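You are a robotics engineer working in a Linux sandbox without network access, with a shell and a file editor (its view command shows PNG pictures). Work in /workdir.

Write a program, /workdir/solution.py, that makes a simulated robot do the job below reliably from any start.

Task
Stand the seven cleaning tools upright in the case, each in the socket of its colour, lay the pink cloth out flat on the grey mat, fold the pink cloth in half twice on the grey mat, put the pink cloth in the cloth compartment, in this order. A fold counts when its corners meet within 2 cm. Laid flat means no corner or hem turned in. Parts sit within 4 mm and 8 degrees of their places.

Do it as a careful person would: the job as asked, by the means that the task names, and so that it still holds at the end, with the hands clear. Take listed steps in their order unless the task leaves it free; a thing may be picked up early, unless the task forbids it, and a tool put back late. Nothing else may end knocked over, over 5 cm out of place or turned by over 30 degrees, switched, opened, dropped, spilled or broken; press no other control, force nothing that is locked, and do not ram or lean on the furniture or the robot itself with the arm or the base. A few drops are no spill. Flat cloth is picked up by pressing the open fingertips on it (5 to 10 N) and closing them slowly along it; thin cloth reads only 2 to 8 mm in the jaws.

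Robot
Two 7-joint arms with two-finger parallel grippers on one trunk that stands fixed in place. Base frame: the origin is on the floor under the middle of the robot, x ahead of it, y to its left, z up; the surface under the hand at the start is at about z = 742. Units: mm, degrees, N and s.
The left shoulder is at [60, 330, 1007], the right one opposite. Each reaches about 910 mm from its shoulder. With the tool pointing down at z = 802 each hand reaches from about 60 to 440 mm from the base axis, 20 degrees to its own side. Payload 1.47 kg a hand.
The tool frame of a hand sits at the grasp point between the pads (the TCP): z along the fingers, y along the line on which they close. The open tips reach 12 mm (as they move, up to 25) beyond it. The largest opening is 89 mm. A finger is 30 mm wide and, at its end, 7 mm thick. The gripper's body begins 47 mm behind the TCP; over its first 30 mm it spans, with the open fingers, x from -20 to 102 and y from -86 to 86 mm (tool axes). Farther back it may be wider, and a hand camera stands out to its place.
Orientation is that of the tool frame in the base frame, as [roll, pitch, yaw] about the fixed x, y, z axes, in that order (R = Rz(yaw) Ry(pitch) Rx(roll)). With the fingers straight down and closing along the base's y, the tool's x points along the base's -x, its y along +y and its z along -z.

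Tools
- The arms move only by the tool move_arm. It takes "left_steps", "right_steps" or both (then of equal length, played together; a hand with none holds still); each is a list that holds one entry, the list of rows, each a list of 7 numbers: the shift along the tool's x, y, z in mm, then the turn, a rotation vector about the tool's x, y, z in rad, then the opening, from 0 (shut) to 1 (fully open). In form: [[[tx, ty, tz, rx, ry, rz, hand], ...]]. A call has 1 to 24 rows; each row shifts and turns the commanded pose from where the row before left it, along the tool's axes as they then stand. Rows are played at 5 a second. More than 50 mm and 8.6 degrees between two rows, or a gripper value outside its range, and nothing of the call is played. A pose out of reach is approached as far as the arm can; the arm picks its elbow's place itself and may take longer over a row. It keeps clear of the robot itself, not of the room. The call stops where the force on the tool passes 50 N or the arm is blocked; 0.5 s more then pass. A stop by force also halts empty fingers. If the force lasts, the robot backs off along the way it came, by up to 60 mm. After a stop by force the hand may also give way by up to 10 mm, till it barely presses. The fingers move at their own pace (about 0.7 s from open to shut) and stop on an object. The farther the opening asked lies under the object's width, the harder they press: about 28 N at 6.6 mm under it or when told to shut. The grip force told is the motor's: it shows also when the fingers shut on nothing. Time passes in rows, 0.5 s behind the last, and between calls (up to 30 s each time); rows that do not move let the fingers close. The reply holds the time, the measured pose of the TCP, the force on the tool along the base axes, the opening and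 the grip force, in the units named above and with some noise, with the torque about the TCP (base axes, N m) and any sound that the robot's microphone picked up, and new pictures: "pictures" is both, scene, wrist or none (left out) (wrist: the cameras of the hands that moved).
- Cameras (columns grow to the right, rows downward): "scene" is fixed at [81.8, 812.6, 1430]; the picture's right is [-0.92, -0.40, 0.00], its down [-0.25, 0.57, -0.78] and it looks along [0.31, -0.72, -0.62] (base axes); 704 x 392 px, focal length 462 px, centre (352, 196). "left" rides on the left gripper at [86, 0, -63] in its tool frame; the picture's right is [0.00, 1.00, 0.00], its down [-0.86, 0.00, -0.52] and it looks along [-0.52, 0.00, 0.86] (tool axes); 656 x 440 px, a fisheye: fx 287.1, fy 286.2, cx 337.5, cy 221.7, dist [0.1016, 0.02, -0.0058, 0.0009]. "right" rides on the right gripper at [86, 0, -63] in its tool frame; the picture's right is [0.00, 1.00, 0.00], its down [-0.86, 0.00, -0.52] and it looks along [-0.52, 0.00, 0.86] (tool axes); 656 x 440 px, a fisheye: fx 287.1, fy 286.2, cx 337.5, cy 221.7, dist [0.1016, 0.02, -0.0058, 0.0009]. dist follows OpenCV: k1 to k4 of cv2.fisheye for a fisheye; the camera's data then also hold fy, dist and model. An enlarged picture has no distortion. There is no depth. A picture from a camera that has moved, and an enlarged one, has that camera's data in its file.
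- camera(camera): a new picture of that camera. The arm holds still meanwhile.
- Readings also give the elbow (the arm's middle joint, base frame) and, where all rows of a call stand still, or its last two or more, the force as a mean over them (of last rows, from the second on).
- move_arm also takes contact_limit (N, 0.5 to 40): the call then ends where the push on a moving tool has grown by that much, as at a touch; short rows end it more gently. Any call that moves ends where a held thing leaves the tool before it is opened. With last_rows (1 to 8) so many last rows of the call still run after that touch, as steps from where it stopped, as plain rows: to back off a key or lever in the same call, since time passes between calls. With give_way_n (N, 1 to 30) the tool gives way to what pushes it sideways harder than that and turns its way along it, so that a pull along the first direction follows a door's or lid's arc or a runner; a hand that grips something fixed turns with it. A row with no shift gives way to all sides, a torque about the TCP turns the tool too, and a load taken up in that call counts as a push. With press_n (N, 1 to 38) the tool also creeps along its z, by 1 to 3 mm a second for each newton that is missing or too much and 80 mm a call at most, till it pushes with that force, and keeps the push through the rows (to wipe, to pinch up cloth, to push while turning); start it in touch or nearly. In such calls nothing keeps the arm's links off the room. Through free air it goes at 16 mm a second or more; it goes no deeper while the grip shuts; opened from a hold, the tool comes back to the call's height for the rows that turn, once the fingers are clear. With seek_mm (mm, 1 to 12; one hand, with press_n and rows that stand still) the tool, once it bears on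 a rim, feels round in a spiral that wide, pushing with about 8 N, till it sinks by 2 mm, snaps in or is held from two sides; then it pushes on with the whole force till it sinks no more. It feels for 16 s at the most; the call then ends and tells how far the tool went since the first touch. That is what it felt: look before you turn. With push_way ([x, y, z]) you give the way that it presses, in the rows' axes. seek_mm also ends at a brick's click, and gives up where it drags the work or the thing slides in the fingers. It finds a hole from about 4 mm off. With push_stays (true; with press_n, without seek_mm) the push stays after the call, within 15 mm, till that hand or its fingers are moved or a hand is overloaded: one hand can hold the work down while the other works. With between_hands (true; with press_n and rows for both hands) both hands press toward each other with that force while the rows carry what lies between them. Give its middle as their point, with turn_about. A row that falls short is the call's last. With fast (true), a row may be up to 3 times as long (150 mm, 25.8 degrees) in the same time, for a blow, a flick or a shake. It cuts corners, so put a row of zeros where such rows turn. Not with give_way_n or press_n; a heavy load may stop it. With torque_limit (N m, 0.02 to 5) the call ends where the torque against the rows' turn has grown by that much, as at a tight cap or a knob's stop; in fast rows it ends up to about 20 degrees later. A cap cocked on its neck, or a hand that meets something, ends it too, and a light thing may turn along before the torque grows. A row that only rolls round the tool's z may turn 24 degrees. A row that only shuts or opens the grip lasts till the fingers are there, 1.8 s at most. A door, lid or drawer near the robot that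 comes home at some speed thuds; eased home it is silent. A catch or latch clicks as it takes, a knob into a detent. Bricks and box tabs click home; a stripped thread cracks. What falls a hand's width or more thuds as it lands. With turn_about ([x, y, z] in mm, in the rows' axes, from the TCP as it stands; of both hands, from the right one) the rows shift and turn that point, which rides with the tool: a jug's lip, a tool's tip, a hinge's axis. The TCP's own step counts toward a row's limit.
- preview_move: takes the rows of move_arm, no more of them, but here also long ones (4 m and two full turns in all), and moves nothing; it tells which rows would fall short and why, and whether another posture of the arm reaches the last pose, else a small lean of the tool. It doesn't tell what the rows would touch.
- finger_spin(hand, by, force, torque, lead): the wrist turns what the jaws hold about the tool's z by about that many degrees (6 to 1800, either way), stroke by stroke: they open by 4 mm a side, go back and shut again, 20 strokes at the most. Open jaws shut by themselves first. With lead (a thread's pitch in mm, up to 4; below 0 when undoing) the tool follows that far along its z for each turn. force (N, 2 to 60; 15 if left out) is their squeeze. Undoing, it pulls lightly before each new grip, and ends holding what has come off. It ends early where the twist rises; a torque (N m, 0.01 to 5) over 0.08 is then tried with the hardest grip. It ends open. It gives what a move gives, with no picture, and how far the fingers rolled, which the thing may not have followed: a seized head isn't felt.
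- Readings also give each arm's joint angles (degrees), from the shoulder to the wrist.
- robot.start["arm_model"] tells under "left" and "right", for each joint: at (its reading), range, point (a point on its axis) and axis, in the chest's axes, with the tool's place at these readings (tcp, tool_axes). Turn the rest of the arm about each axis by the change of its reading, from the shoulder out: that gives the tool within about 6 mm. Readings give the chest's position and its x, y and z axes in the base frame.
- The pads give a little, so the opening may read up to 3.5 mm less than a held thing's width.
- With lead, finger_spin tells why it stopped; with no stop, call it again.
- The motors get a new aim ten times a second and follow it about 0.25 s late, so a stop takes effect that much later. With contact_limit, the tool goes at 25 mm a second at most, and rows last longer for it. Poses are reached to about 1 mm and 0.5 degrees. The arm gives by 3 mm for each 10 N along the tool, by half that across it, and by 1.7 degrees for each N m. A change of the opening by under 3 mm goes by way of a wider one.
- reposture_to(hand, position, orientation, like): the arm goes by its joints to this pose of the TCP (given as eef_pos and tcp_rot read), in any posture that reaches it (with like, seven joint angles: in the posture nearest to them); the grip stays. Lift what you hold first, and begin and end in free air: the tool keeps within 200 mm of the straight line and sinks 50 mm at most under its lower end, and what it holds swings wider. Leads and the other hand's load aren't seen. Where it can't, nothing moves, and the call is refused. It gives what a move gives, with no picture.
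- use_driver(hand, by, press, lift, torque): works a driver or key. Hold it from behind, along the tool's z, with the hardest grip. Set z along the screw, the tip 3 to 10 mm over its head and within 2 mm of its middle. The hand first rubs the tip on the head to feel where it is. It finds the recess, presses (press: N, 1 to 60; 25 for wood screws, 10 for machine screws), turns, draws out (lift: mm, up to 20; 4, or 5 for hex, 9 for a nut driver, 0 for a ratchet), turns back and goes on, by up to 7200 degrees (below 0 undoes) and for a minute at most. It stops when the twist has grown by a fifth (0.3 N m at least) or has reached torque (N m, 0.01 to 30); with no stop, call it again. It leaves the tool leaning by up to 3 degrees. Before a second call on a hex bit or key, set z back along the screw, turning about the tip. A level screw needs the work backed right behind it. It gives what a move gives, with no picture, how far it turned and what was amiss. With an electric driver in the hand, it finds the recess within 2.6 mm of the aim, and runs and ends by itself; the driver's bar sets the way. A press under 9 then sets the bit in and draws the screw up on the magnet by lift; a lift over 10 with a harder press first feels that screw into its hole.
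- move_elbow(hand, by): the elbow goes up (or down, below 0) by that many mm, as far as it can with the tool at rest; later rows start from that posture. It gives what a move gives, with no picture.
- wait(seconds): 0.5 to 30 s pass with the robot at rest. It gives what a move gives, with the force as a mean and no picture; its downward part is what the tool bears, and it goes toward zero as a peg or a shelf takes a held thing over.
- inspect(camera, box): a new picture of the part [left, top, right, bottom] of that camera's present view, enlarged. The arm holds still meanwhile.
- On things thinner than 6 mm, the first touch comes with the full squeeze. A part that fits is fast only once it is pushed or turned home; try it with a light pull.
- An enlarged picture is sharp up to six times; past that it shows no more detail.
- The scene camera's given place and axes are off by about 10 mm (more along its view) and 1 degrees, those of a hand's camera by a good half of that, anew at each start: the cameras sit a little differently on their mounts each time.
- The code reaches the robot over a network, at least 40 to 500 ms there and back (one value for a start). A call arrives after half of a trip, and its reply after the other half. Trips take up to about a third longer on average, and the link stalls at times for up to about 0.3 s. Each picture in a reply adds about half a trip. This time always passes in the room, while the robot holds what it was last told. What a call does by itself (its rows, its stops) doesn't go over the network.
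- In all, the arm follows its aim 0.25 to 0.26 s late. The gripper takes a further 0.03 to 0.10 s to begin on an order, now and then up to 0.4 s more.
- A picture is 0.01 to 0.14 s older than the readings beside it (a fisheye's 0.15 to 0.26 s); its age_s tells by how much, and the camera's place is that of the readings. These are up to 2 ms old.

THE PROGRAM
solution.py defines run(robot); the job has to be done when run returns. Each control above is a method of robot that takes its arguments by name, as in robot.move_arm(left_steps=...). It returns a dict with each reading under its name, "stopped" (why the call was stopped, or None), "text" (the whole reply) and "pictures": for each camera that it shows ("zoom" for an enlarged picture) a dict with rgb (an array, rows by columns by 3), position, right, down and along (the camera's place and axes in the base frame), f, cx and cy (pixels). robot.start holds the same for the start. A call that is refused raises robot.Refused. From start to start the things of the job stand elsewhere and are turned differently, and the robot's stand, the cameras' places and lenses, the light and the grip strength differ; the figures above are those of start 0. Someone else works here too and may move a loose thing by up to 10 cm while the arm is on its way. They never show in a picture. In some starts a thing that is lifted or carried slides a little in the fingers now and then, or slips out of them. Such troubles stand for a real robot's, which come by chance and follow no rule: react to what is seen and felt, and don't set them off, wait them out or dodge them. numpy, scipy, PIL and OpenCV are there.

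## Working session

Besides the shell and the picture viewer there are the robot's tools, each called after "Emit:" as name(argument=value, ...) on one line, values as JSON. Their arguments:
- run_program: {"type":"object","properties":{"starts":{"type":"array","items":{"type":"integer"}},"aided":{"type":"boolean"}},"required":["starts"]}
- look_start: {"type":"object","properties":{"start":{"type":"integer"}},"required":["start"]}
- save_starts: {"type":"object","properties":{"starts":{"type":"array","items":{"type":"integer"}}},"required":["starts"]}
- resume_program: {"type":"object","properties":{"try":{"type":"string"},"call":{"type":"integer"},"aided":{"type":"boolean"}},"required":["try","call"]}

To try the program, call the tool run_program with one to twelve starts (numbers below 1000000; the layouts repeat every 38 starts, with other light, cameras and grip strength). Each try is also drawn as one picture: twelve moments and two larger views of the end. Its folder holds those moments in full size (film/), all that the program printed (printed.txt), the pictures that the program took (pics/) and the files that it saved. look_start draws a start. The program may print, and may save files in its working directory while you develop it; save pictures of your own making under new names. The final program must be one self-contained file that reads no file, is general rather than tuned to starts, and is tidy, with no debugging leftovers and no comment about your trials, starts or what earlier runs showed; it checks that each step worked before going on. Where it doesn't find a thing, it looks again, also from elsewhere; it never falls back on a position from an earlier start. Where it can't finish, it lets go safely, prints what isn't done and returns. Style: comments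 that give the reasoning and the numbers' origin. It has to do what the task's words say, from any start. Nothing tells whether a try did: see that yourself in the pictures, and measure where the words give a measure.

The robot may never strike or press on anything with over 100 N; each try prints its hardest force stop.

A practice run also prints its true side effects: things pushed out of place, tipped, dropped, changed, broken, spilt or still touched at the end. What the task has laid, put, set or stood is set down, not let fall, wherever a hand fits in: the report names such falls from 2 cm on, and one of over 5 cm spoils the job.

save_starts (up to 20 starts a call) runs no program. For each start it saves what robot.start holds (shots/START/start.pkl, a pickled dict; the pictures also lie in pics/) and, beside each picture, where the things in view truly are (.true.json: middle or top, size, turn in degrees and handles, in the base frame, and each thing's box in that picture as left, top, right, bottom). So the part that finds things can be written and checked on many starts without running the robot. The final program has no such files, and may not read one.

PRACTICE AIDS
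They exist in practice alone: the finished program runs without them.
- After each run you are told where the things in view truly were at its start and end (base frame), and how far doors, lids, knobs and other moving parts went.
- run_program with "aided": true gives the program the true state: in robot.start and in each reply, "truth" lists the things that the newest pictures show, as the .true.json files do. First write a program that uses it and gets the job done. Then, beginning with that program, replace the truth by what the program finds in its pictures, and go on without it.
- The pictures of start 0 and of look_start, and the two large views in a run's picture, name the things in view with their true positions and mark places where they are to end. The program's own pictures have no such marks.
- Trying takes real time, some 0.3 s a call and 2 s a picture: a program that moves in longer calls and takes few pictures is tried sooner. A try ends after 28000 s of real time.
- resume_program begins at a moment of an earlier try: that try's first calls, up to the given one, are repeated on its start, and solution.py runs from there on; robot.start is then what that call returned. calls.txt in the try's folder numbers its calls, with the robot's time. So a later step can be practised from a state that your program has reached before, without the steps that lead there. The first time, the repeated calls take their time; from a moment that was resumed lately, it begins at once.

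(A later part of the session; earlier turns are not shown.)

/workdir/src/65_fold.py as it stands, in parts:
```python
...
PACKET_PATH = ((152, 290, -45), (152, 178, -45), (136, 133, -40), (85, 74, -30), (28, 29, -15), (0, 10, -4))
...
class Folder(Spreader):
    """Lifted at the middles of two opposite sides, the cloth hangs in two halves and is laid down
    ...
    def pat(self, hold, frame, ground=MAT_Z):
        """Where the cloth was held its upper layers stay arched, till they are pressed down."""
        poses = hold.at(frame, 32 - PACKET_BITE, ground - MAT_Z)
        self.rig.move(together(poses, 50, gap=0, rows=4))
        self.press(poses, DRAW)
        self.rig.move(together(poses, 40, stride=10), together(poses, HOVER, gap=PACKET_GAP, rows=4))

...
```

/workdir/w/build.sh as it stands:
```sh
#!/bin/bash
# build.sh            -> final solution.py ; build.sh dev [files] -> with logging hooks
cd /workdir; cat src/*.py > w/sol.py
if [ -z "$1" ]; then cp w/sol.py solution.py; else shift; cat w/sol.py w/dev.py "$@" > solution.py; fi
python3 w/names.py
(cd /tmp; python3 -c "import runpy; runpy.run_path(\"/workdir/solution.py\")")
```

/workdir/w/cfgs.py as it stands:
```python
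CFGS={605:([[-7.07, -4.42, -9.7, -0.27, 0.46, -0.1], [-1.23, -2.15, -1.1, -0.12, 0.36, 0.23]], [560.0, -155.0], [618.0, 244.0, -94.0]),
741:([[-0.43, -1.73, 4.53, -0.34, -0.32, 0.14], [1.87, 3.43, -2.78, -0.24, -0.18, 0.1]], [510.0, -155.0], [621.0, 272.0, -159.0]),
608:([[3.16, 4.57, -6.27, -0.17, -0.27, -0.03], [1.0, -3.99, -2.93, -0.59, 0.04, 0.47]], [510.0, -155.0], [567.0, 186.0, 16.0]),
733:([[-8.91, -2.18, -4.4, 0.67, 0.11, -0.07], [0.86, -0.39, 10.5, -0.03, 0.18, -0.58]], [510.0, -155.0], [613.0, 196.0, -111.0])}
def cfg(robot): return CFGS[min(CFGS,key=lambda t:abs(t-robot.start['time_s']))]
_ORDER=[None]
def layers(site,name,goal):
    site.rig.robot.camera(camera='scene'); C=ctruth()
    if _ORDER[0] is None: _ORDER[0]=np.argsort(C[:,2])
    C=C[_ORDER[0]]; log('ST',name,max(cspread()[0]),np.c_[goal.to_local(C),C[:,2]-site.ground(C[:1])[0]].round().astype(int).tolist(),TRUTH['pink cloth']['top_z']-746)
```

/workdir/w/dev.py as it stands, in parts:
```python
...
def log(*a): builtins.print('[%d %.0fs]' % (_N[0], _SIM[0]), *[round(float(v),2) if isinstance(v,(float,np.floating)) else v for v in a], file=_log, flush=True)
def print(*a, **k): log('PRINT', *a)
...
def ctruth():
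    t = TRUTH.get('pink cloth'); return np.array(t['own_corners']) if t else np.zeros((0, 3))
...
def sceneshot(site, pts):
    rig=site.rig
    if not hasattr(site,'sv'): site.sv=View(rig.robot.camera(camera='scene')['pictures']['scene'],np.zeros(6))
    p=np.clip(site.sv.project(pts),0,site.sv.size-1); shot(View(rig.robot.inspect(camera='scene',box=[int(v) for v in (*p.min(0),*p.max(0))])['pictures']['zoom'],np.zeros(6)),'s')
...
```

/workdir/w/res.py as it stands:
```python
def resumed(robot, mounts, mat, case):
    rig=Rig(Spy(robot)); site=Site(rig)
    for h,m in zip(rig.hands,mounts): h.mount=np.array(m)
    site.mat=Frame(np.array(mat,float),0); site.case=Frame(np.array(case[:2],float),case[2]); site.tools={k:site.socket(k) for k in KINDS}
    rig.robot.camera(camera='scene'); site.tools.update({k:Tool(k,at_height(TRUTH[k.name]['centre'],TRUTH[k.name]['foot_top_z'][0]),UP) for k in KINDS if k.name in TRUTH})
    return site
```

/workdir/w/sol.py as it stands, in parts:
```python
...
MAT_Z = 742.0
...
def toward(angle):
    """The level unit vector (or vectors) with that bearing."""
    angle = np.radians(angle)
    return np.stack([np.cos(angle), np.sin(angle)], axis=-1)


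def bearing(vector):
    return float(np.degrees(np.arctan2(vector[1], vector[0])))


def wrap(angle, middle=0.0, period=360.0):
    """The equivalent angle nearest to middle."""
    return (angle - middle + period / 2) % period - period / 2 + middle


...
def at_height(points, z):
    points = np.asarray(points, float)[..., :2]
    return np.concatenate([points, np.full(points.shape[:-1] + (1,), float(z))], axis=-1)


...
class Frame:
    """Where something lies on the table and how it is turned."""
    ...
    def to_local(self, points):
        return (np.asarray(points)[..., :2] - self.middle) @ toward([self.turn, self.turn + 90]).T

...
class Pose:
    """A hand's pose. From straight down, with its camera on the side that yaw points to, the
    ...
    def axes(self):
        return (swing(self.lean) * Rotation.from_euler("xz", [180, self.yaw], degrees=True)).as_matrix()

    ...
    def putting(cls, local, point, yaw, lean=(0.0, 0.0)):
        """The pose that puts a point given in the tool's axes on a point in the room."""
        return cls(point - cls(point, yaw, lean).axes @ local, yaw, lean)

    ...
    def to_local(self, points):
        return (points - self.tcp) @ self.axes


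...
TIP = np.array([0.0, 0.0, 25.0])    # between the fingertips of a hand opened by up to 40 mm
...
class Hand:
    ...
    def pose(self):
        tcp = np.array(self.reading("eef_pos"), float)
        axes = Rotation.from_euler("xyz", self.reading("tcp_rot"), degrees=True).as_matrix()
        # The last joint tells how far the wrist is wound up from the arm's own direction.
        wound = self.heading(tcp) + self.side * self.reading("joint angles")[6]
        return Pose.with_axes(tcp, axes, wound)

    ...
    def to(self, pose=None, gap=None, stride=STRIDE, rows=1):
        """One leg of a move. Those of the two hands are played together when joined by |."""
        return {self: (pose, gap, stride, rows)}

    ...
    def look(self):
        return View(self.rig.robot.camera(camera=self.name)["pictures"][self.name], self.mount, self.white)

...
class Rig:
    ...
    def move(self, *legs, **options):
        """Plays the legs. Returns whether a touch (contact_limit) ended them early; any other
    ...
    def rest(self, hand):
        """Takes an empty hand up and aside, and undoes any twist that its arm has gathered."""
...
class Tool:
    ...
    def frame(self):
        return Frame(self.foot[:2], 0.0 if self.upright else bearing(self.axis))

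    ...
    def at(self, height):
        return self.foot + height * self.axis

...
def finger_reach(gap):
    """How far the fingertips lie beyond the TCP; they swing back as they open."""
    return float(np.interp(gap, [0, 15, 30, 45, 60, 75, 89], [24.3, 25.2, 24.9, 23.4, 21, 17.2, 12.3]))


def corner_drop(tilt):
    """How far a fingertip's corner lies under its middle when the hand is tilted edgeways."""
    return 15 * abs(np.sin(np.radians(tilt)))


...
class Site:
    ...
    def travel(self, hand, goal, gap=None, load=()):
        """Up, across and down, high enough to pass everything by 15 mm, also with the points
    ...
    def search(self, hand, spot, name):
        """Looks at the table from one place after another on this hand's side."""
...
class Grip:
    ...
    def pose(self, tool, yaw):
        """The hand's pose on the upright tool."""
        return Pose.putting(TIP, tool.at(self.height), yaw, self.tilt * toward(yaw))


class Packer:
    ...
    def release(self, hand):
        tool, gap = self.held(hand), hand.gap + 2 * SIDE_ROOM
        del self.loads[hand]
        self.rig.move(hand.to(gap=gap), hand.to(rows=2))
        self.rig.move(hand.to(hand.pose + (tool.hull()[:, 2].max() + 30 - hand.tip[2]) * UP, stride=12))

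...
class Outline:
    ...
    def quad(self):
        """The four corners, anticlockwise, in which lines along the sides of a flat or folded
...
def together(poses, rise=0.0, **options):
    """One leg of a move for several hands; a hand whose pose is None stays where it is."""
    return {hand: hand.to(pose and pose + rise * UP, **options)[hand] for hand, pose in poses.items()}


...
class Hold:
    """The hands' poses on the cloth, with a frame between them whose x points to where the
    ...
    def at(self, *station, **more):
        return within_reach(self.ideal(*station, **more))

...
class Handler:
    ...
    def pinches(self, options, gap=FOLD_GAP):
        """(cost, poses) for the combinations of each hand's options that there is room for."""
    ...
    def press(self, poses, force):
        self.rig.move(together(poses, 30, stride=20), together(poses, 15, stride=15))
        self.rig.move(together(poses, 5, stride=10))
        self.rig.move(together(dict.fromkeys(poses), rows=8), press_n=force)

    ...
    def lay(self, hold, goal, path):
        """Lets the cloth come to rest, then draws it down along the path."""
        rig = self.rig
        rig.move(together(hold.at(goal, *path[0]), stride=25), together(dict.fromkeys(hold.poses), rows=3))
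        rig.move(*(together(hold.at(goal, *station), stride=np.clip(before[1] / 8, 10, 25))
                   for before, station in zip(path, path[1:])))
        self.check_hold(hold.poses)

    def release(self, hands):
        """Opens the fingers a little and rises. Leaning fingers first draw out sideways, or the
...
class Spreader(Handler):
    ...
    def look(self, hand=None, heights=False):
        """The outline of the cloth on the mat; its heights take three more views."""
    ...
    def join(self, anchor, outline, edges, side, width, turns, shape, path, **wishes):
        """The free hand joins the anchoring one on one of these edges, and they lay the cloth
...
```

View /workdir/w/a.png

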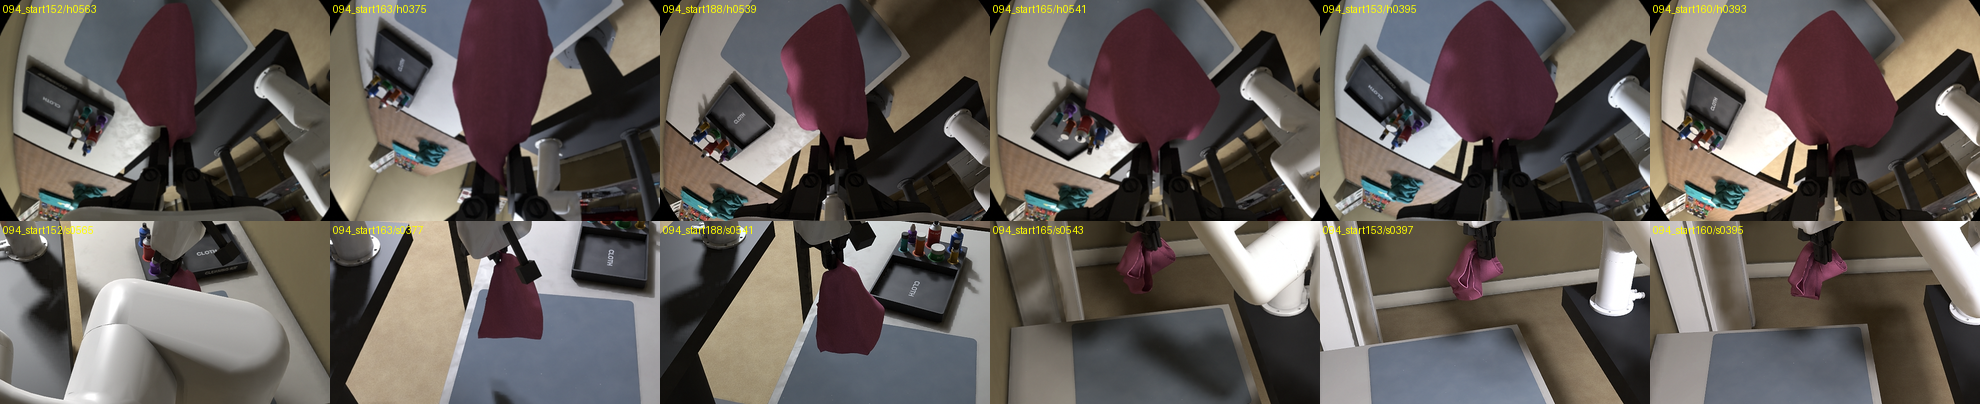

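```bash
cd /workdir && cat > w/se3.py <<'E'
import sys,re,glob,numpy as np
np.set_printoptions(precision=0,suppress=True,linewidth=200)
def rot(P,t):
    t=np.radians(t); return np.c_[P[:,0]*np.cos(t)+P[:,1]*np.sin(t),-P[:,0]*np.sin(t)+P[:,1]*np.cos(t),P[:,2]]
f=lambda P:' '.join('(%3d,%3d)'%tuple(np.round(p)) for p in P)
for r in sys.argv[1:]:
  for d in sorted(glob.glob(f'/workdir/runs/{r}*')):
    A=open(d+'/log.txt').read()
    for m in re.finditer(r'\] stow (?:\[-?1\] )?(?:\[[^]]*\] )?(\S+) (\S+) \S+ (\S+) \[np.float64\(([\d.]+)',A):
        L=A[m.start():]; t0=float(m[1])
        P=np.array(eval(re.findall(r'truth (\[.*\]\])',A[:m.start()])[-1]),float)
        l=[x for x in L[:L.index('pinched')].split('\n') if "'press_n': 8" in x]
        tcp=np.array(re.search(r'[LR] \[([^]]*)\]',l[-1])[1].split(),float); z=tcp[2]; tcp[2]=742
        k=[x for x in L[:L.index('hang max')].split('\n') if "e_arm" in x][-1]
        t2=np.array(re.search(r'[LR] \[([^]]*)\]',k)[1].split(),float)
        H=np.array(eval(re.search(r'hang max \d+ (\[.*\]\])',L)[1]),float)
        o=np.argsort(P[:,2]); H=H[o]-rot((t2-tcp)[None],t0); a=np.radians(46*float(m[3]))
        u=H[:,0]*np.cos(a)-H[:,2]*np.sin(a); w=-H[:,0]*np.sin(a)-H[:,2]*np.cos(a)-25
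        print(d.split('/')[-1].replace('_start','_').ljust(7),m[3],m[4][:3],re.search(r'pinched . (\S+)',L)[1],o,rot(P[o]-tcp,t0)[:,0],f(np.c_[u,w]),z,*[re.search(r'M\[.*?\] rot\[.*?\]',x)[0] for x in l[-2:]])
E
python3 w/se3.py 077 081 087 094
```

```text
077_40  1 0.0 4.4 [1 2 3 0] [-12. -11.  -7.  -7.] ( 17, -6) ( 13, -8) ( 11,-13) (  0,-18) 766.9 M[ -3 -10   1] rot[0.1 0.1] M[ -1 -13   0] rot[ 0.3 -0. ]
077_41  1 0.0 2.1 [1 2 0 3] [-7. -5. -5. -0.] ( 15, -7) ( 15,-16) (  7,-28) ( 13,-26) 766.7 M[-4 -4  2] rot[ 0.  -0.2] M[7 5 0] rot[0.  0.1]
077_43  1 0.0 3.3 [1 2 3 0] [ -9. -10.  -9. -11.] ( 18, -7) (  9,-15) (  9,-18) (  5,-22) 766.8 M[ -1 -10   8] rot[0.1 0. ] M[ 3 -1 -4] rot[ 0.  -0.1]
077_58  1 0.0 3.5 [0 1 2 3] [ -7.  -8. -11.  -5.] ( 14, -6) ( 10,-12) (  7,-16) (  7,-26) 766.8 M[  2 -14   0] rot[ 0.1 -0.2] M[ 5 -9 -2] rot[ 0.2 -0. ]
077_60  1 10. 6.6 [1 2 3 0] [-12. -13. -12. -14.] ( 28,-12) ( 17,-12) ( 14,-15) ( -1,-22) 769.2 M[0 0 1] rot[-9.8  0. ] M[ 5 11  1] rot[-9.6 -0. ]
077_71  1 0.0 5.3 [0 3 1 2] [-11. -10.  -9.  -5.] (  1,-18) ( 15, -5) (  7,-14) ( -5,-29) 767.1 M[-7 -8  0] rot[0.1 0.2] M[ 3 -6  3] rot[ 0.4 -0. ]
077_74  1 0.0 5.1 [0 3 2 1] [-5. -4. -7.  8.] ( 12,-17) ( 18,-15) ( 20,-16) (  2,-31) 766.9 M[ 0 -6  2] rot[0.1 0. ] M[ 1 -3 -3] rot[ 0.1 -0. ]
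081_38  1 0.0 6.0 [0 1 2 3] [-8. -1. -6. -1.] ( 11, -5) (  8,-21) (  3,-15) (  7,-20) 767.0 M[ 2 -4 -6] rot[0. 0.] M[6 0 2] rot[0.  0.1]
081_42  1 0.0 6.2 [3 0 1 2] [ -8. -10.  -3.  -8.] ( 18, -6) (  4,-13) (  6,-15) ( -4,-26) 767.1 M[0 1 0] rot[0.  0.2] M[  6 -12   2] rot[ 0.3 -0.1]
081_44  1 0.0 4.7 [1 2 3 0] [-3. -5. -3. -6.] (159,159) ( 14, -6) ( 12,-11) ( -1,-19) 766.8 M[-5 -7 -1] rot[ 0.1 -0. ] M[ 2 -7  3] rot[ 0.1 -0. ]
081_46  1 0.0 3.6 [1 2 3 0] [-10. -11.  -1.  -7.] ( 13, -6) (  6,-12) ( 12,-21) (  4,-22) 766.8 M[ 0 -6  2] rot[ 0. -0.] M[-11   0  -2] rot[ 0.  -0.2]
081_51  1 0.0 3.0 [0 3 1 2] [-8.  7. -4. -1.] (  7,-14) ( 20,-10) (  7,-22) (  1,-31) 766.8 M[ 15 -17   2] rot[0.1 0.1] M[  9 -11   2] rot[ 0.1 -0. ]
081_55  1 0.0 4.1 [0 1 2 3] [-7.  5. -4. -4.] (  8,-12) ( 21,-16) (  8,-16) (  9,-13) 766.8 M[ 1 -4 -1] rot[0.1 0. ] M[-2 -9  5] rot[ 0.1 -0.1]
081_60  1 10. 5.5 [1 2 3 0] [ -6. -10.  -7.  -9.] (151,129) ( 23,-12) ( 19,-15) ( 18,-15) 768.9 M[-8  2  1] rot[-9.9 -0.1] M[-4  8  5] rot[-9.4 -0. ]
081_73  1 0.0 5.2 [1 0 2 3] [-8. -7. -2. -3.] ( 16, -8) (  0,-20) (  9,-17) ( 12,-18) 766.8 M[ -7 -10   5] rot[0.1 0. ] M[-1 -2 -3] rot[0. 0.]
087_45  1 3.0 4.4 [1 2 3 0] [-19. -23. -23. -18.] ( 16,-10) (  3,-14) (  0,-24) (-12,-40) 767.6 M[5 2 3] rot[-3.2 -0.1] M[-1 12  0] rot[-2.7  0.2]
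087_66  1 3.0 5.8 [1 2 3 0] [-26. -26. -24. -23.] ( -3,-11) ( -7,-16) ( -9,-21) ( -8,-18) 767.5 M[ 1  1 -6] rot[-2.8  0.1] M[ 5 10 -5] rot[-2.3  0.1]
087_67  1 3.0 5.7 [3 0 1 2] [-26. -19. -19. -22.] (  0, -6) (-17,-34) (-10,-32) (-14,-21) 767.6 M[ 6  1 -3] rot[-2.9 -0.2] M[ 2  8 -3] rot[-2.7 -0. ]
087_68  1 3.0 7.0 [1 2 3 0] [-26. -22. -21. -19.] ( -6, -8) (-14,-25) (-11,-22) (-14,-25) 767.6 M[-8  2  1] rot[-3. -0.] M[-10   8   3] rot[-2.7  0. ]
087_69  1 3.0 6.1 [3 2 1 0] [-21. -23. -22. -24.] (  8,-14) ( -5,-18) ( -6,-17) (-12,-15) 767.7 M[-13  10   1] rot[-2.6 -0. ] M[-6  9  0] rot[-2.7 -0. ]
087_72  1 3.0 6.4 [1 2 3 0] [-28. -27. -25. -27.] ( 15,  5) ( -8, -3) ( -9,-12) (-11,-13) 767.9 M[ 2  2 -4] rot[-2.8 -0.1] M[-5 10  3] rot[-2.6  0. ]
087_88  1 3.0 4.6 [1 2 3 0] [-16. -14. -19. -18.] ( 18, -7) (  6,-12) ( -2,-21) ( -5,-22) 767.7 M[ 1  5 13] rot[-2.6 -0.2] M[-7 11  2] rot[-2.5  0. ]
087_91  1 3.0 5.0 [1 2 0 3] [-29. -28. -23. -14.] ( -3,-10) (-13,-22) (-15,-24) ( -8,-23) 767.6 M[-3  2 -1] rot[-2.7 -0.1] M[ 7 10 -5] rot[-2.5  0.2]
087_94  1 2.9 7.1 [0 1 2 3] [-26. -26. -23. -23.] (-11,-18) (-10,-20) (-14,-23) (-14,-36) 767.5 M[6 6 3] rot[-2.8 -0.3] M[-4 10  2] rot[-2.7 -0.1]
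094_152 1 3.0 2.9 [3 0 1 2] [ 1. -8.  0. -6.] (141,167) ( 11,-24) ( 28,-22) (  9,-24) 767.4 M[-3  1  2] rot[-3.1  0. ] M[-1 10 -2] rot[-2.4 -0. ]
094_153 1 2.9 3.9 [1 2 0 3] [ -8.  -6. -10. -10.] ( 18, -6) (  9,-17) (  6,-18) ( 11,-16) 767.3 M[-2  6 -4] rot[-3.   0.2] M[ 1  9 -2] rot[-2.5 -0. ]
094_155 1 3.0 6.8 [1 2 0 3] [-15. -14. -12. -11.] ( 20, -7) ( 12, -7) ( -1,-21) (  8,-13) 767.5 M[ 28  -5 -22] rot[-2.7 -0. ] M[1 6 2] rot[-2.4  0.1]
094_157 1 3.0 4.6 [1 2 3 0] [-12. -11. -10. -10.] ( 22, -7) ( 18,-10) ( 12,-16) (  2,-20) 767.4 M[3 1 2] rot[-2.6 -0. ] M[-2  9  3] rot[-2.4  0.1]
094_160 1 3.0 4.9 [1 2 0 3] [-13. -12. -11.  -9.] ( 17, -7) (  5,-21) (  2,-17) (  9,-18) 767.6 M[-9  0  3] rot[-2.7  0.1] M[ 2 15 -2] rot[-2.2  0. ]
094_163 1 3.0 5.3 [1 2 3 0] [ -8. -10.  -6.  -3.] (151,171) (  9, -4) ( 10,-11) (  3,-34) 767.5 M[-15   6   4] rot[-3.   0.1] M[-4 11  0] rot[-2.6 -0. ]
094_165 1 3.0 5.0 [3 0 1 2] [-12. -12. -14. -12.] ( 13,-10) (  9,-12) (  8,-13) ( -2,-19) 767.5 M[-12  14   5] rot[-2.5  0. ] M[-1  9  4] rot[-2.6 -0. ]
094_171 1 3.0 3.6 [3 0 1 2] [-11. -15. -10.  -8.] (  9, -6) (  1,-27) (  1,-25) ( -2,-27) 767.4 M[ 1  3 -3] rot[-2.6  0. ] M[-4  8  4] rot[-2.4 -0.1]
094_178 1 3.0 8.6 [0 1 2 3] [-12. -11. -10.  -7.] (124,177) ( 11,-15) ( 12,-23) (  2,-23) 767.7 M[ 78  12 -26] rot[-2.9  0. ] M[ 7  7 -3] rot[-2.6  0.2]
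094_183 1 3.0 2.4 [3 2 0 1] [-10.  -2.  -2.   5.] ( 12,-19) ( 14,-25) (181,158) (187,153) 767.2 M[4 3 4] rot[-3.  -0.1] M[ 0  8 -1] rot[-2.3 -0.1]
094_188 1 3.0 3.5 [1 2 3 0] [-11. -12.  -9. -14.] (154,147) ( 12,-13) ( 12,-16) ( -3,-20) 767.6 M[-7  1  8] rot[-2.9  0. ] M[-2 12  4] rot[-2.9  0.1]
```

```bash
cd /workdir && sed -n 1,140p src/20_rig.py
```

```text
# ------------------------------------------------------------------------------------------
# The robot
# ------------------------------------------------------------------------------------------
OPEN = 89.0
STRIDE = 48.0       # mm and degrees per row, just under the limits of move_arm
SWING = 8.3
ROWS_PER_CALL = 24
TIP = np.array([0.0, 0.0, 25.0])    # between the fingertips of a hand opened by up to 40 mm
# From the arm model: the last bend lies 247 mm behind the TCP and 76 mm off the tool's axis,
# and gets at most 649 mm from the shoulder. Near that end the arm is slow, so less is used.
WRIST_BACK, WRIST_ASIDE, ARM_LENGTH = 247.0, 76.0, 636.0
UPPER_ARM, FOREARM, ARM_FOLDED = 297.0, 352.0, 200.0
NEAREST = 250.0         # the hand meets its own arm when it comes much nearer to the shoulder
WRIST_TURN = 160.0      # the last joint turns 175 degrees either way; the elbow's swing uses some
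EASY_POSTURE = (-20, -27, 0, 130, 0, 75, 0)     # elbow up, wrist mid-range


class Hand:
    """One arm with its gripper and camera."""

    def __init__(self, rig, name, side):
        self.rig, self.name, self.side = rig, name, side
        self.shoulder = np.array([60.0, 330.0 * side, 1007.0])
        self.asked_gap = OPEN
        self.mount, self.white = np.zeros(6), np.ones(3)
        view = View(rig.robot.start["pictures"][name], self.mount)
        self.camera_at = self.pose.to_local(view.position)
        self.camera_axes = view.axes @ self.pose.axes

    def reading(self, name):
        return self.rig.reply[f"{self.name}_{name}"]

    @property
    def gap(self):
        return self.reading("finger_gap")

    @property
    def pose(self):
        tcp = np.array(self.reading("eef_pos"), float)
        axes = Rotation.from_euler("xyz", self.reading("tcp_rot"), degrees=True).as_matrix()
        # The last joint tells how far the wrist is wound up from the arm's own direction.
        wound = self.heading(tcp) + self.side * self.reading("joint angles")[6]
        return Pose.with_axes(tcp, axes, wound)

    @property
    def tip(self):
        return self.pose.to_base(TIP)

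    @property
    def wound_up(self):
        """Whether the shoulder has swung round the long way, which leaves it little travel."""
        lift, roll = self.reading("joint angles")[1:3]
        return lift < 0 and abs(roll) > 90

    @property
    def rest_pose(self):
        """High, near and on its own side: out of the other hand's way and view."""
        return Pose(np.array([360.0, 500.0 * self.side, 1030.0]), 25.0 * self.side)

    def heading(self, point):
        return bearing(point[:2] - self.shoulder[:2])

    def reaches(self, pose, spare=0.0):
        back = pose.to_local(self.shoulder) + WRIST_BACK * UP
        span = np.hypot(back[2], length(back[:2]) - WRIST_ASIDE)
        wound = abs(wrap(pose.yaw - self.heading(pose.tcp)))
        # With the hand in line with the forearm the wrist would have to flip, so keep it bent.
        # The raised elbow makes the forearm up to 62 degrees steeper than the arm as a whole.
        bend = (np.degrees(np.arctan2(length(back[:2]) - WRIST_ASIDE, -back[2]))
                - np.interp(span, [200, 400, 600, 650], [62, 55, 28, 10]))
        clear = length((pose.to_base(-120 * UP) - self.shoulder)[:2]) >= NEAREST
        return ARM_FOLDED <= span <= ARM_LENGTH - spare and wound <= WRIST_TURN and bend >= 12 and clear

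    def to(self, pose=None, gap=None, stride=STRIDE, rows=1):
        """One leg of a move. Those of the two hands are played together when joined by |."""
        return {self: (pose, gap, stride, rows)}

    def tip_pose(self, point, yaw, lean=(0.0, 0.0)):
        """The fingertips at point, with a lean as near to this one as the arm allows."""
        for extra in sorted(range(-45, 91, 3), key=abs):
            pose = Pose.putting(TIP, point, yaw, lean + extra * toward(self.heading(point)))
            if self.reaches(pose):
                return pose
        raise Setback(f"the {self.name} hand can't reach {np.round(point)}")

    def raised(self, pose, by):
        """That pose higher up, leaning out further if the arm needs it."""
        return self.tip_pose(pose.to_base(TIP) + by * UP, pose.yaw, pose.lean)

    def view_pose(self, target, distance, slant=0.0, twist=0.0, above=14.0, aside=0.0):
        """A pose whose camera sees target from that distance, from slant degrees off the
        vertical on the shoulder's side (or as near to that as the arm gets) and aside to the right.
        The target shows above the picture's middle, since the fingers fill the lower part."""
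        heading = self.heading(target)
        sight = np.array([0, -np.sin(np.radians(above)), np.cos(np.radians(above))]) @ self.camera_axes
        upright = Pose(target, heading + twist).axes @ sight
        own_lean = np.degrees(np.arccos(-upright[2])) * unit(upright[:2])
        for further, angle in itertools.product((0, 50, 100, 150, 200),
                                                sorted(range(-36, 57, 4), key=lambda a: abs(a - slant))):
            pose = Pose.putting(self.camera_at + (distance + further) * sight, target, heading + twist,
                                angle * toward(heading) + aside * toward(heading + 90) - own_lean)
            if self.reaches(pose, spare=10):
                return pose
        raise Setback(f"the {self.name} hand can't get a view of {np.round(target)}")

    def look(self):
        return View(self.rig.robot.camera(camera=self.name)["pictures"][self.name], self.mount, self.white)

    def look_closely(self, points):
        """An enlarged picture that takes in these points, as far as they are in view."""
        pose = self.pose
        right, down, along = self.camera_axes @ pose.axes.T
        whole = View(dict(self.rig.robot.start["pictures"][self.name], right=right, down=down,
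                          along=along, position=pose.to_base(self.camera_at)), self.mount)
        pixels = whole.project(points).reshape(-1, 2)
        low = np.clip(pixels.min(axis=0) - 4, 0, whole.size - 40)
        high = np.clip(pixels.max(axis=0) + 4, low + 39, whole.size - 1)
        reply = self.rig.robot.inspect(camera=self.name, box=[int(v) for v in (*low, *high)])
        return View(reply["pictures"]["zoom"], self.mount, self.white)


class Rig:
    """Turns poses into the robot's rows and keeps its latest readings."""

    def __init__(self, robot):
        self.robot = robot
        self.reply = robot.start
        self.left, self.right = self.hands = Hand(self, "left", 1), Hand(self, "right", -1)

    def other(self, hand):
        return self.right if hand is self.left else self.left

    def _rows(self, legs):
        """Rows for each hand that takes part, and the pose that each row ends in."""
        hands = [hand for hand in self.hands if any(hand in leg for leg in legs)]
        states = {hand: [np.r_[hand.pose.tcp, hand.pose.yaw, hand.pose.lean, hand.asked_gap]]
                  for hand in hands}
        for leg in legs:
            ends = {hand: states[hand][-1].copy() for hand in hands}
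            count = 1
```

```bash
cd /workdir && cat > w/exp28.py <<'E'
def intool(site,hand,name,turn):
    site.rig.robot.camera(camera='scene'); C=ctruth()[_ORDER[0]]; L=hand.pose.to_local(C)-TIP
    s=1 if abs(wrap(hand.pose.yaw-turn))>90 else -1
    s=np.sign(Pose(hand.pose.tcp,hand.pose.yaw,np.zeros(2)).axes[:2,0]@toward(turn))
    log('ST',name.ljust(8),'g%.1f'%hand.gap,' '.join('(%3d,%3d,%3d)'%tuple(np.round(p*[s,s,1])) for p in L))
def trial(f,gap,bite,tilt,lift,path=PACKET_PATH,press=8.0,waits=(4,),opposite=False):
    site,rig=f.site,f.rig; hand=rig.left
    o=f.look(); rig.rest(rig.right)
    corner=max(o.quad,key=lambda p:(-1 if opposite else 1)*p@toward(f.trails).sum(0)); turn=bearing(o.quad.mean(0)-corner); frame=Frame(corner+bite*toward(turn),turn)
    log('ST ---- gap',gap,'bite',bite,'tilt',tilt,o.sides)
    options=[(0,Pose.putting(TIP,at_height(frame.middle,MAT_Z+corner_drop(tilt)),yaw,tilt*toward(turn))) for yaw in (turn,turn+180)]
    hold=Hold(frame,min(f.pinches({hand:options},gap),key=lambda x:x[0])[1])
    site.travel(hand,hold.at(frame,height=70)[hand],gap); f.pat(hold,frame); layers(site,'patted',frame)
    rig.move(hand.to(gap=gap,rows=2))
    f.press(hold.at(frame,height=finger_reach(gap)-TIP[2]),press)
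    with suppress(Slipped): rig.move(hand.to(gap=0,rows=10),hand.to(rows=2),press_n=press)
    intool(site,hand,'closed',turn)
    for st in lift:
        rig.move(together(hold.at(frame,*st),stride=15)); intool(site,hand,'up%d'%st[1],turn)
    for w in waits: rig.robot.wait(seconds=w); intool(site,hand,'wait',turn)
    sceneshot(site,hand.tip+np.array([[130,130,40],[-130,-130,40],[130,130,-220],[-130,-130,-220]]))
    f.lay(hold,frame,path); intool(site,hand,'laid',turn); f.release([hand]); f.pat(hold,frame); layers(site,'end',frame)
def run(robot):
    site=resumed(robot,*cfg(robot)); f=Folder(site); f.trails=[180,90]
    try: EXP(f)
    except Exception: log(traceback.format_exc())
E
cat > w/e.py <<'E'
def EXP(f):
    trial(f,74,18,0,[(0,10,0),(0,30,0),(51,74,-30),(82,133,-40),(91,178,-45),(91,290,-45)])
    trial(f,74,18,0,[(8,10,0),(25,30,10),(60,70,20),(110,125,30),(140,180,30),(150,260,30)],path=((200,260,30),(200,200,30),(150,135,20),(85,74,10),(28,29,0),(0,10,0)))
E
w/build.sh dev w/cfgs.py w/res.py w/exp28.py w/e.py
```

```text
(no output)
```

Emit:
resume_program(try="087_start72", call=366, aided=true)

```text
start 72: the program ran to its end; ended at 751 s after 99 calls; force stops 0; side effects: none; picture: runs/095_start72/film.png
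truly, at the start (base frame, mm): black kit case middle [567.0, 186.0, 755.0], turned 16.0 degrees; blue screen spray middle [555.0, 417.0, 788.0], turned -69.0 degrees; red air duster middle [351.0, 394.0, 792.0], turned -154.0 degrees; purple dropper bottle middle [362.0, 148.0, 779.0], turned -159.0 degrees; yellow keyboard brush middle [411.0, 353.0, 783.0], turned -110.0 degrees; green gel pot middle [448.0, 433.0, 768.0], turned 152.0 degrees; orange swab tube middle [311.0, 117.0, 782.0], turned -117.0 degrees; teal lens pen middle [321.0, 239.0, 778.0], turned 50.0 degrees; pink cloth middle [526.0, -103.0, 762.0], its own corners [[477.0, -30.0, 753.0], [516.0, -92.0, 743.0], [469.0, -133.0, 754.0], [602.0, -35.0, 743.0]], 26% lying open; grey mat top [510.0, -155.0, 742.0], turned -90.0 degrees; cloth compartment top [619.0, 201.0, 746.0], turned 16.0 degrees
truly, at the end (base frame, mm): black kit case middle [567.0, 186.0, 755.0], turned 16.0 degrees; blue screen spray middle [433.0, 211.0, 794.0], turned -97.0 degrees; red air duster middle [449.0, 151.0, 798.0], turned 148.0 degrees; purple dropper bottle middle [467.0, 91.0, 785.0], turned -179.0 degrees; yellow keyboard brush middle [482.0, 232.0, 789.0], turned 177.0 degrees; green gel pot middle [493.0, 188.0, 774.0], turned 119.0 degrees; orange swab tube middle [508.0, 143.0, 788.0], turned -135.0 degrees; teal lens pen middle [519.0, 100.0, 784.0], turned 44.0 degrees; pink cloth middle [429.0, -151.0, 755.0], its own corners [[360.0, -97.0, 745.0], [392.0, -81.0, 743.0], [375.0, -82.0, 743.0], [378.0, -98.0, 745.0]], 21% lying open; grey mat top [510.0, -155.0, 742.0], turned -90.0 degrees; cloth compartment top [619.0, 201.0, 746.0], turned 16.0 degrees
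truly, parts that move: light switch rocker turns from -7 (shut) to 7 (open) degrees: 7 at the start, 7 to 7 on the way, 7 at the end
```

```bash
cd /workdir; grep -hE "\] ST |Error|Trace|NoRoom|Slipped|Setback|stopped" runs/095*/log.txt | cut -c1-200; python3 w/mont.py 4 450 runs/095*/s0*.png
```

```text
[10 618s] ST ---- gap 74 bite 18 tilt 0 [129.8 136.3 124.6 141.6]
[18 631s] ST patted 9 [[-18, -1, 1], [-16, 0, 3], [-14, 1, 6], [-15, 1, 10]] 25.0
[24 642s] ST closed   g5.7 (-14, -2, -1) ( -9,  0, -7) ( -9,  2,-22) (-10,  2,-33)
[26 643s] ST up10     g5.7 (-13, -1, -1) ( -8, -1, -7) ( -9,  1,-22) (-10,  1,-33)
[28 644s] ST up30     g5.7 (-13, -1,  0) ( -8, -1, -7) ( -8,  2,-21) (-10,  1,-32)
[30 646s] ST up74     g5.7 (-13, -1,  0) ( -8, -1, -7) ( -9,  2,-22) (-10,  2,-33)
[32 648s] ST up133    g5.7 (-13, -1,  0) ( -8, -1, -8) ( -9,  1,-22) (-10,  2,-33)
[34 650s] ST up178    g5.7 (-13, -1, -1) ( -8, -1, -7) ( -9,  2,-22) (-11,  1,-33)
[36 652s] ST up290    g5.7 (-13, -2, -1) ( -8, -1, -7) ( -9,  1,-22) (-11,  2,-33)
[38 657s] ST wait     g5.7 (-13, -2, -1) ( -8, -1, -7) ( -9,  1,-22) (-11,  2,-33)
[44 666s] ST laid     g5.7 (-13, -1,  0) ( -9, -1, -7) ( -9,  1,-22) (-10,  2,-33)
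[52 677s] ST end 24 [[0, 34, 1], [-6, 29, 1], [-9, 19, 7], [-8, 12, 7]] 27.0
[59 689s] ST ---- gap 74 bite 18 tilt 0 [129.9 127.9 112.4 144.3]
[67 702s] ST patted 26 [[-5, 14, 1], [-12, 10, 1], [-13, -3, 5], [-11, -11, 2]] 24.0
[73 718s] ST closed   g8.0 ( -3, -2,  0) (  1, -3, -4) ( -9,  2,-14) ( -9,  3,-16)
[75 719s] ST up10     g5.7 ( -3, -1,  0) (  2, -2, -3) (-10,  1,-14) ( -9,  2,-15)
[77 721s] ST up30     g5.7 ( -2,  0, -1) (  2, -2, -4) ( -8,  1,-14) ( -9,  2,-16)
[79 722s] ST up70     g5.7 ( -2,  0,  0) (  2, -2, -3) ( -9,  2,-15) ( -9,  3,-16)
[81 724s] ST up125    g5.7 ( -2,  0,  0) (  2, -2, -3) ( -9,  1,-14) ( -9,  3,-15)
[83 726s] ST up180    g5.7 ( -3,  0,  1) (  1, -1, -3) (-10,  1,-13) (-10,  2,-15)
[85 728s] ST up260    g5.7 ( -3,  0,  1) (  1, -2, -3) ( -9,  1,-14) (-10,  3,-15)
[87 732s] ST wait     g5.7 ( -3,  0,  1) (  1, -2, -3) ( -9,  1,-14) (-11,  2,-15)
[91 740s] ST laid     g5.0 ( -2,  0,  0) (  1, -2, -4) ( -9,  1,-14) ( -9,  2,-16)
[99 751s] ST end 35 [[-4, 19, 1], [-12, 4, 1], [3, -1, 3], [-7, -16, 3]] 33.0
```

```bash
cd /workdir; grep -n "scene" src/*.py; sed -n 140,230p src/20_rig.py; grep -B7 -A4 "Setback: stopped" runs/094_start165/log.txt | cut -c1-330
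```

```text
            count = 1
            for hand, (pose, gap, stride, rows) in leg.items():
                if pose is not None:
                    ends[hand][:6] = *pose.tcp, wrap(pose.yaw, hand.heading(pose.tcp)), *pose.lean
                if gap is not None:
                    ends[hand][6] = gap
                change = ends[hand] - states[hand][-1]
                count = max(count, rows, length(change[:3]) / stride,
                            (abs(change[3]) + length(change[4:6])) / SWING)
            for hand in hands:
                states[hand] += list(np.linspace(states[hand][-1], ends[hand], int(np.ceil(count)) + 1)[1:])
        rows, poses = {}, {}
        for hand in hands:
            path = [Pose(state[:3], state[3], state[4:6]) for state in states[hand]]
            rows[hand] = [np.r_[a.to_local(b.tcp), Rotation.from_matrix(a.axes.T @ b.axes).as_rotvec(),
                                np.clip(state[6] / OPEN, 0, 1)].round(6).tolist()
                          for a, b, state in zip(path, path[1:], states[hand][1:])]
            poses[hand] = path[1:]
        return rows, poses

    def _raise_elbows(self, legs):
        """Move by move an elbow sags outward. Reaching out from there would wind the shoulder
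        up to its stop, so the elbow is raised before a long move."""
        for hand in self.hands:
            goals = [leg[hand][0] for leg in legs if hand in leg and leg[hand][0]]
            lift, roll = np.radians(hand.reading("joint angles")[1:3])
            sag = np.degrees(np.arcsin(abs(np.sin(lift) * np.sin(roll))))
            if sag > 20 and not hand.wound_up and any(length(goal.tcp - hand.pose.tcp) > 100 for goal in goals):
                self.reply = self.robot.move_elbow(hand=hand.name, by=200)

    def move(self, *legs, **options):
        """Plays the legs. Returns whether a touch (contact_limit) ended them early; any other
        early end is a Setback."""
        if not options:
            self._raise_elbows(legs)
        rows, poses = self._rows(legs)
        count = len(next(iter(rows.values())))
        # Rows go on from the commanded pose, which a loaded arm misses by up to 1 mm per N.
        leeway = {hand: 15 + length(np.array(hand.reading("force"))) for hand in rows}
        for first in range(0, count, ROWS_PER_CALL):
            last = min(first + ROWS_PER_CALL, count)
            steps = {f"{hand.name}_steps": [rows[hand][first:last]] for hand in rows}
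            self.reply = self.robot.move_arm(**steps, **options)
            stopped = self.reply["stopped"]
            if stopped and ("as much as was asked" in stopped or "seek_mm" in options):
                return True
            if stopped:
                raise (Slipped if "left the tool" in stopped else Setback)(stopped)
            for hand in rows:
                # A row out of reach ends a call without a stop. Pressing moves the hand too.
                if "press_n" not in options and length(hand.pose.tcp - poses[hand][last - 1].tcp) > leeway[hand]:
                    raise FellShort(f"the {hand.name} arm fell short")
                hand.asked_gap = rows[hand][last - 1][6] * OPEN
        return False

    def settle(self):
        """The arm lags by 0.25 s and a picture is as old again, so wait before measuring."""
        self.reply = self.robot.wait(seconds=0.5)

    def untwist(self, hand, pose, posture=EASY_POSTURE):
        """Goes to a pose in free air, with the joints as near to that posture as they can be."""
        angles = Rotation.from_matrix(pose.axes).as_euler("xyz", degrees=True)
        self.reply = self.robot.reposture_to(hand=hand.name, position=pose.tcp.tolist(),
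                                             orientation=angles.tolist(), like=list(posture))

    def rest(self, hand):
        """Takes an empty hand up and aside, and undoes any twist that its arm has gathered."""
        pose = hand.rest_pose
        if hand.pose.tcp[2] < 940:
            with suppress(FellShort):       # the other arm may be overhead
                self.move(hand.to(hand.raised(hand.pose, 950 - hand.pose.tcp[2])))
        twist = np.abs(np.subtract(hand.reading("joint angles"), EASY_POSTURE))[[0, 2, 4, 6]]
        if np.any(twist > [120, 90, 70, 130]):
            self.untwist(hand, pose)
        if length(hand.pose.tcp - pose.tcp) > 20 or hand.asked_gap < OPEN - 1:
            self.move(hand.to(pose, OPEN))


[333 563s]   . e_arm 10  1r R [266.8 -84.  837.4] F[0.5 0.6 0.3] g0.0/23 J[ 19 -24  39 163  14  31 -46]  
[334 564s]   . e_arm 1  1r L [ 360.1  499.2 1031.8] F[0.5 0.  0.8] g88.8/0 J[ 16 -34 -35 131 -20  79  14]  
[335 570s]   . e_arm 19  3r L [511.1 -76.4 843.7] F[-0.6  0.3 -0.1] g0.0/23 J[ 54  30 -16  99  22  46 -64]  
[338 573s]   . e_arm 4  2r L [500.7 -76.2 782.6] F[ 0.3  0.  -0.7] g0.0/23 J[ 52  35 -13 103  25  38 -67] R [284.9 -80.3 785.5] F[ 0.5 -0.6  0.4] g0.0/23 J[  3  -9  50 162  -4  16 -34]  
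[339 574s]   . e_arm 2  1r L [497.8 -75.1 773.2] F[-0.5  0.3  0.4] g0.0/23 J[ 52  36 -13 104  25  37 -67] R [284.  -80.6 773.4] F[0.8 0.3 0. ] g0.0/22 J[ -3  -5  54 163 -13  13 -27]  
[340 576s]   . e_arm 8 {'press_n': 5.0} 4r L [498.6 -76.4 769.6] F[0.8 1.8 4.1] M[ 1 -7  1] rot[10.1 -0.2] g0.0/22 J[ 52  36 -12 103  25  37 -67] R [285.6 -80.8 769. ] F[-0.5  0.7 -0.4] M[-2 -3  3] rot[ 1.2 10.3] g0.0/23 J[ -7  -3  56 162 -20  13 -22]  
[341 578s]   . e_arm 11 {'press_n': 5.0} 2r L [499.2 -70.  770.1] F[ 0.5 -0.2  1.4] M[ 2 -4  1] rot[10.4 -0.2] g0.0/23 J[ 52  36 -12 104  25  36 -68] R [284.8 -71.4 768.2] F[-1.4  1.3  2.9] M[ 2 -1 -2] rot[ 0.9 10.3] g0.0/23 J[ -9  -1  58 160 -27  14 -15]  stopped in row 3 (right hand): the force on the tool passed its limit at 
[341 578s] PRINT Setback: stopped in row 3 (right hand): the force on the tool passed its limit at 50 N (the readings are from after the stop); the commanded pose is now the measured one
[342 579s]   . e_arm 1  2r L [499.1 -71.  770.9] F[ 0.5 -0.6  2. ] g19.7/0 J[ 52  36 -12 104  25  36 -68]  
[343 580s]   . e_arm 4  3r L [500.3 -70.4 950.1] F[-0.1  0.3 -0.1] g19.9/0 J[ 52  20 -15  96  15  58 -58]  
[344 585s]   . e_arm 16  8r L [ 361.1  499.5 1027.8] F[1.1 0.1 0.2] g88.3/0 J[ 15 -33 -35 131 -19  78  14]  
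[345 586s]   . e_arm 1  2r R [285.6 -72.4 767.9] F[0.8 1.5 2. ] g20.4/0 J[-10  -1  58 160 -28  14 -15]  
--
[487 824s] flip [378.6 -89. ] [0. 1.] 258.8
[488 825s]   . e_arm 1  1r R [ 347.3 -184.4 1081.8] F[ 0.3 -0.4 -0.2] g88.4/0 J[ 33 -42  -4 138  -4  71   3]  
[489 829s]   . e_arm 13  2r R [ 376.1 -388.7  837.8] F[ 0.7 -0.4 -0.1] g62.1/0 J[  75  -41 -115  135   15   68  -43]  
[490 830s]   . e_arm 2  1r R [ 375.7 -385.9  905.9] F[ 0.1 -1.3 -0.9] g62.1/0 J[  64  -33 -102  135   22   76  -41]  
[491 832s]   . re_to 0  2r R [ 375.7 -387.6  898.7] F[-1.  -1.3  0.1] g62.1/0 J[ -1  14 -43 131  48  98 -68]  
[492 833s]   . e_arm 3  1r R [ 375.7 -386.3  838.1] F[ 0.1  0.2 -0.4] g62.1/0 J[ -3  24 -40 130  52  96 -76]  
[493 836s]   . e_arm 22  3r R [ 375.7 -351.6  755.3] F[ 2.4 -3.8  1.5] g68.7/2 J[ -3  35 -32 132  62  88 -85]  stopped in row 15 (right hand): the force on the tool passed its limit at 69 N (the readings are from after th
[493 836s] PRINT Setback: stopped in row 15 (right hand): the force on the tool passed its limit at 69 N (the readings are from after the stop); the commanded pose is now the measured one
[494 837s]   . e_arm 1  1r L [ 356.9  498.9 1028.2] F[ 0.6  0.6 -0.5] g88.9/0 J[-11 -28 -15 132  -7  75   2]  
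[495 838s]   . e_arm 1  1r R [ 375.4 -353.8  754.3] F[ 2.8 -6.5  0.1] g63.5/3 J[ -3  35 -33 132  61  88 -84]  
[496 840s]   . e_arm 5  3r R [ 374.3 -349.7  950.7] F[0.5 0.  0.7] g61.9/0 J[  1  -2 -39 136  45  94 -56]  
[497 842s]   . e_arm 11  2r R [ 360.7 -502.5 1030.1] F[ 0.1 -1.1 -0.1] g88.8/0 J[ -9 -27 -17 131  -8  75   3]  
```

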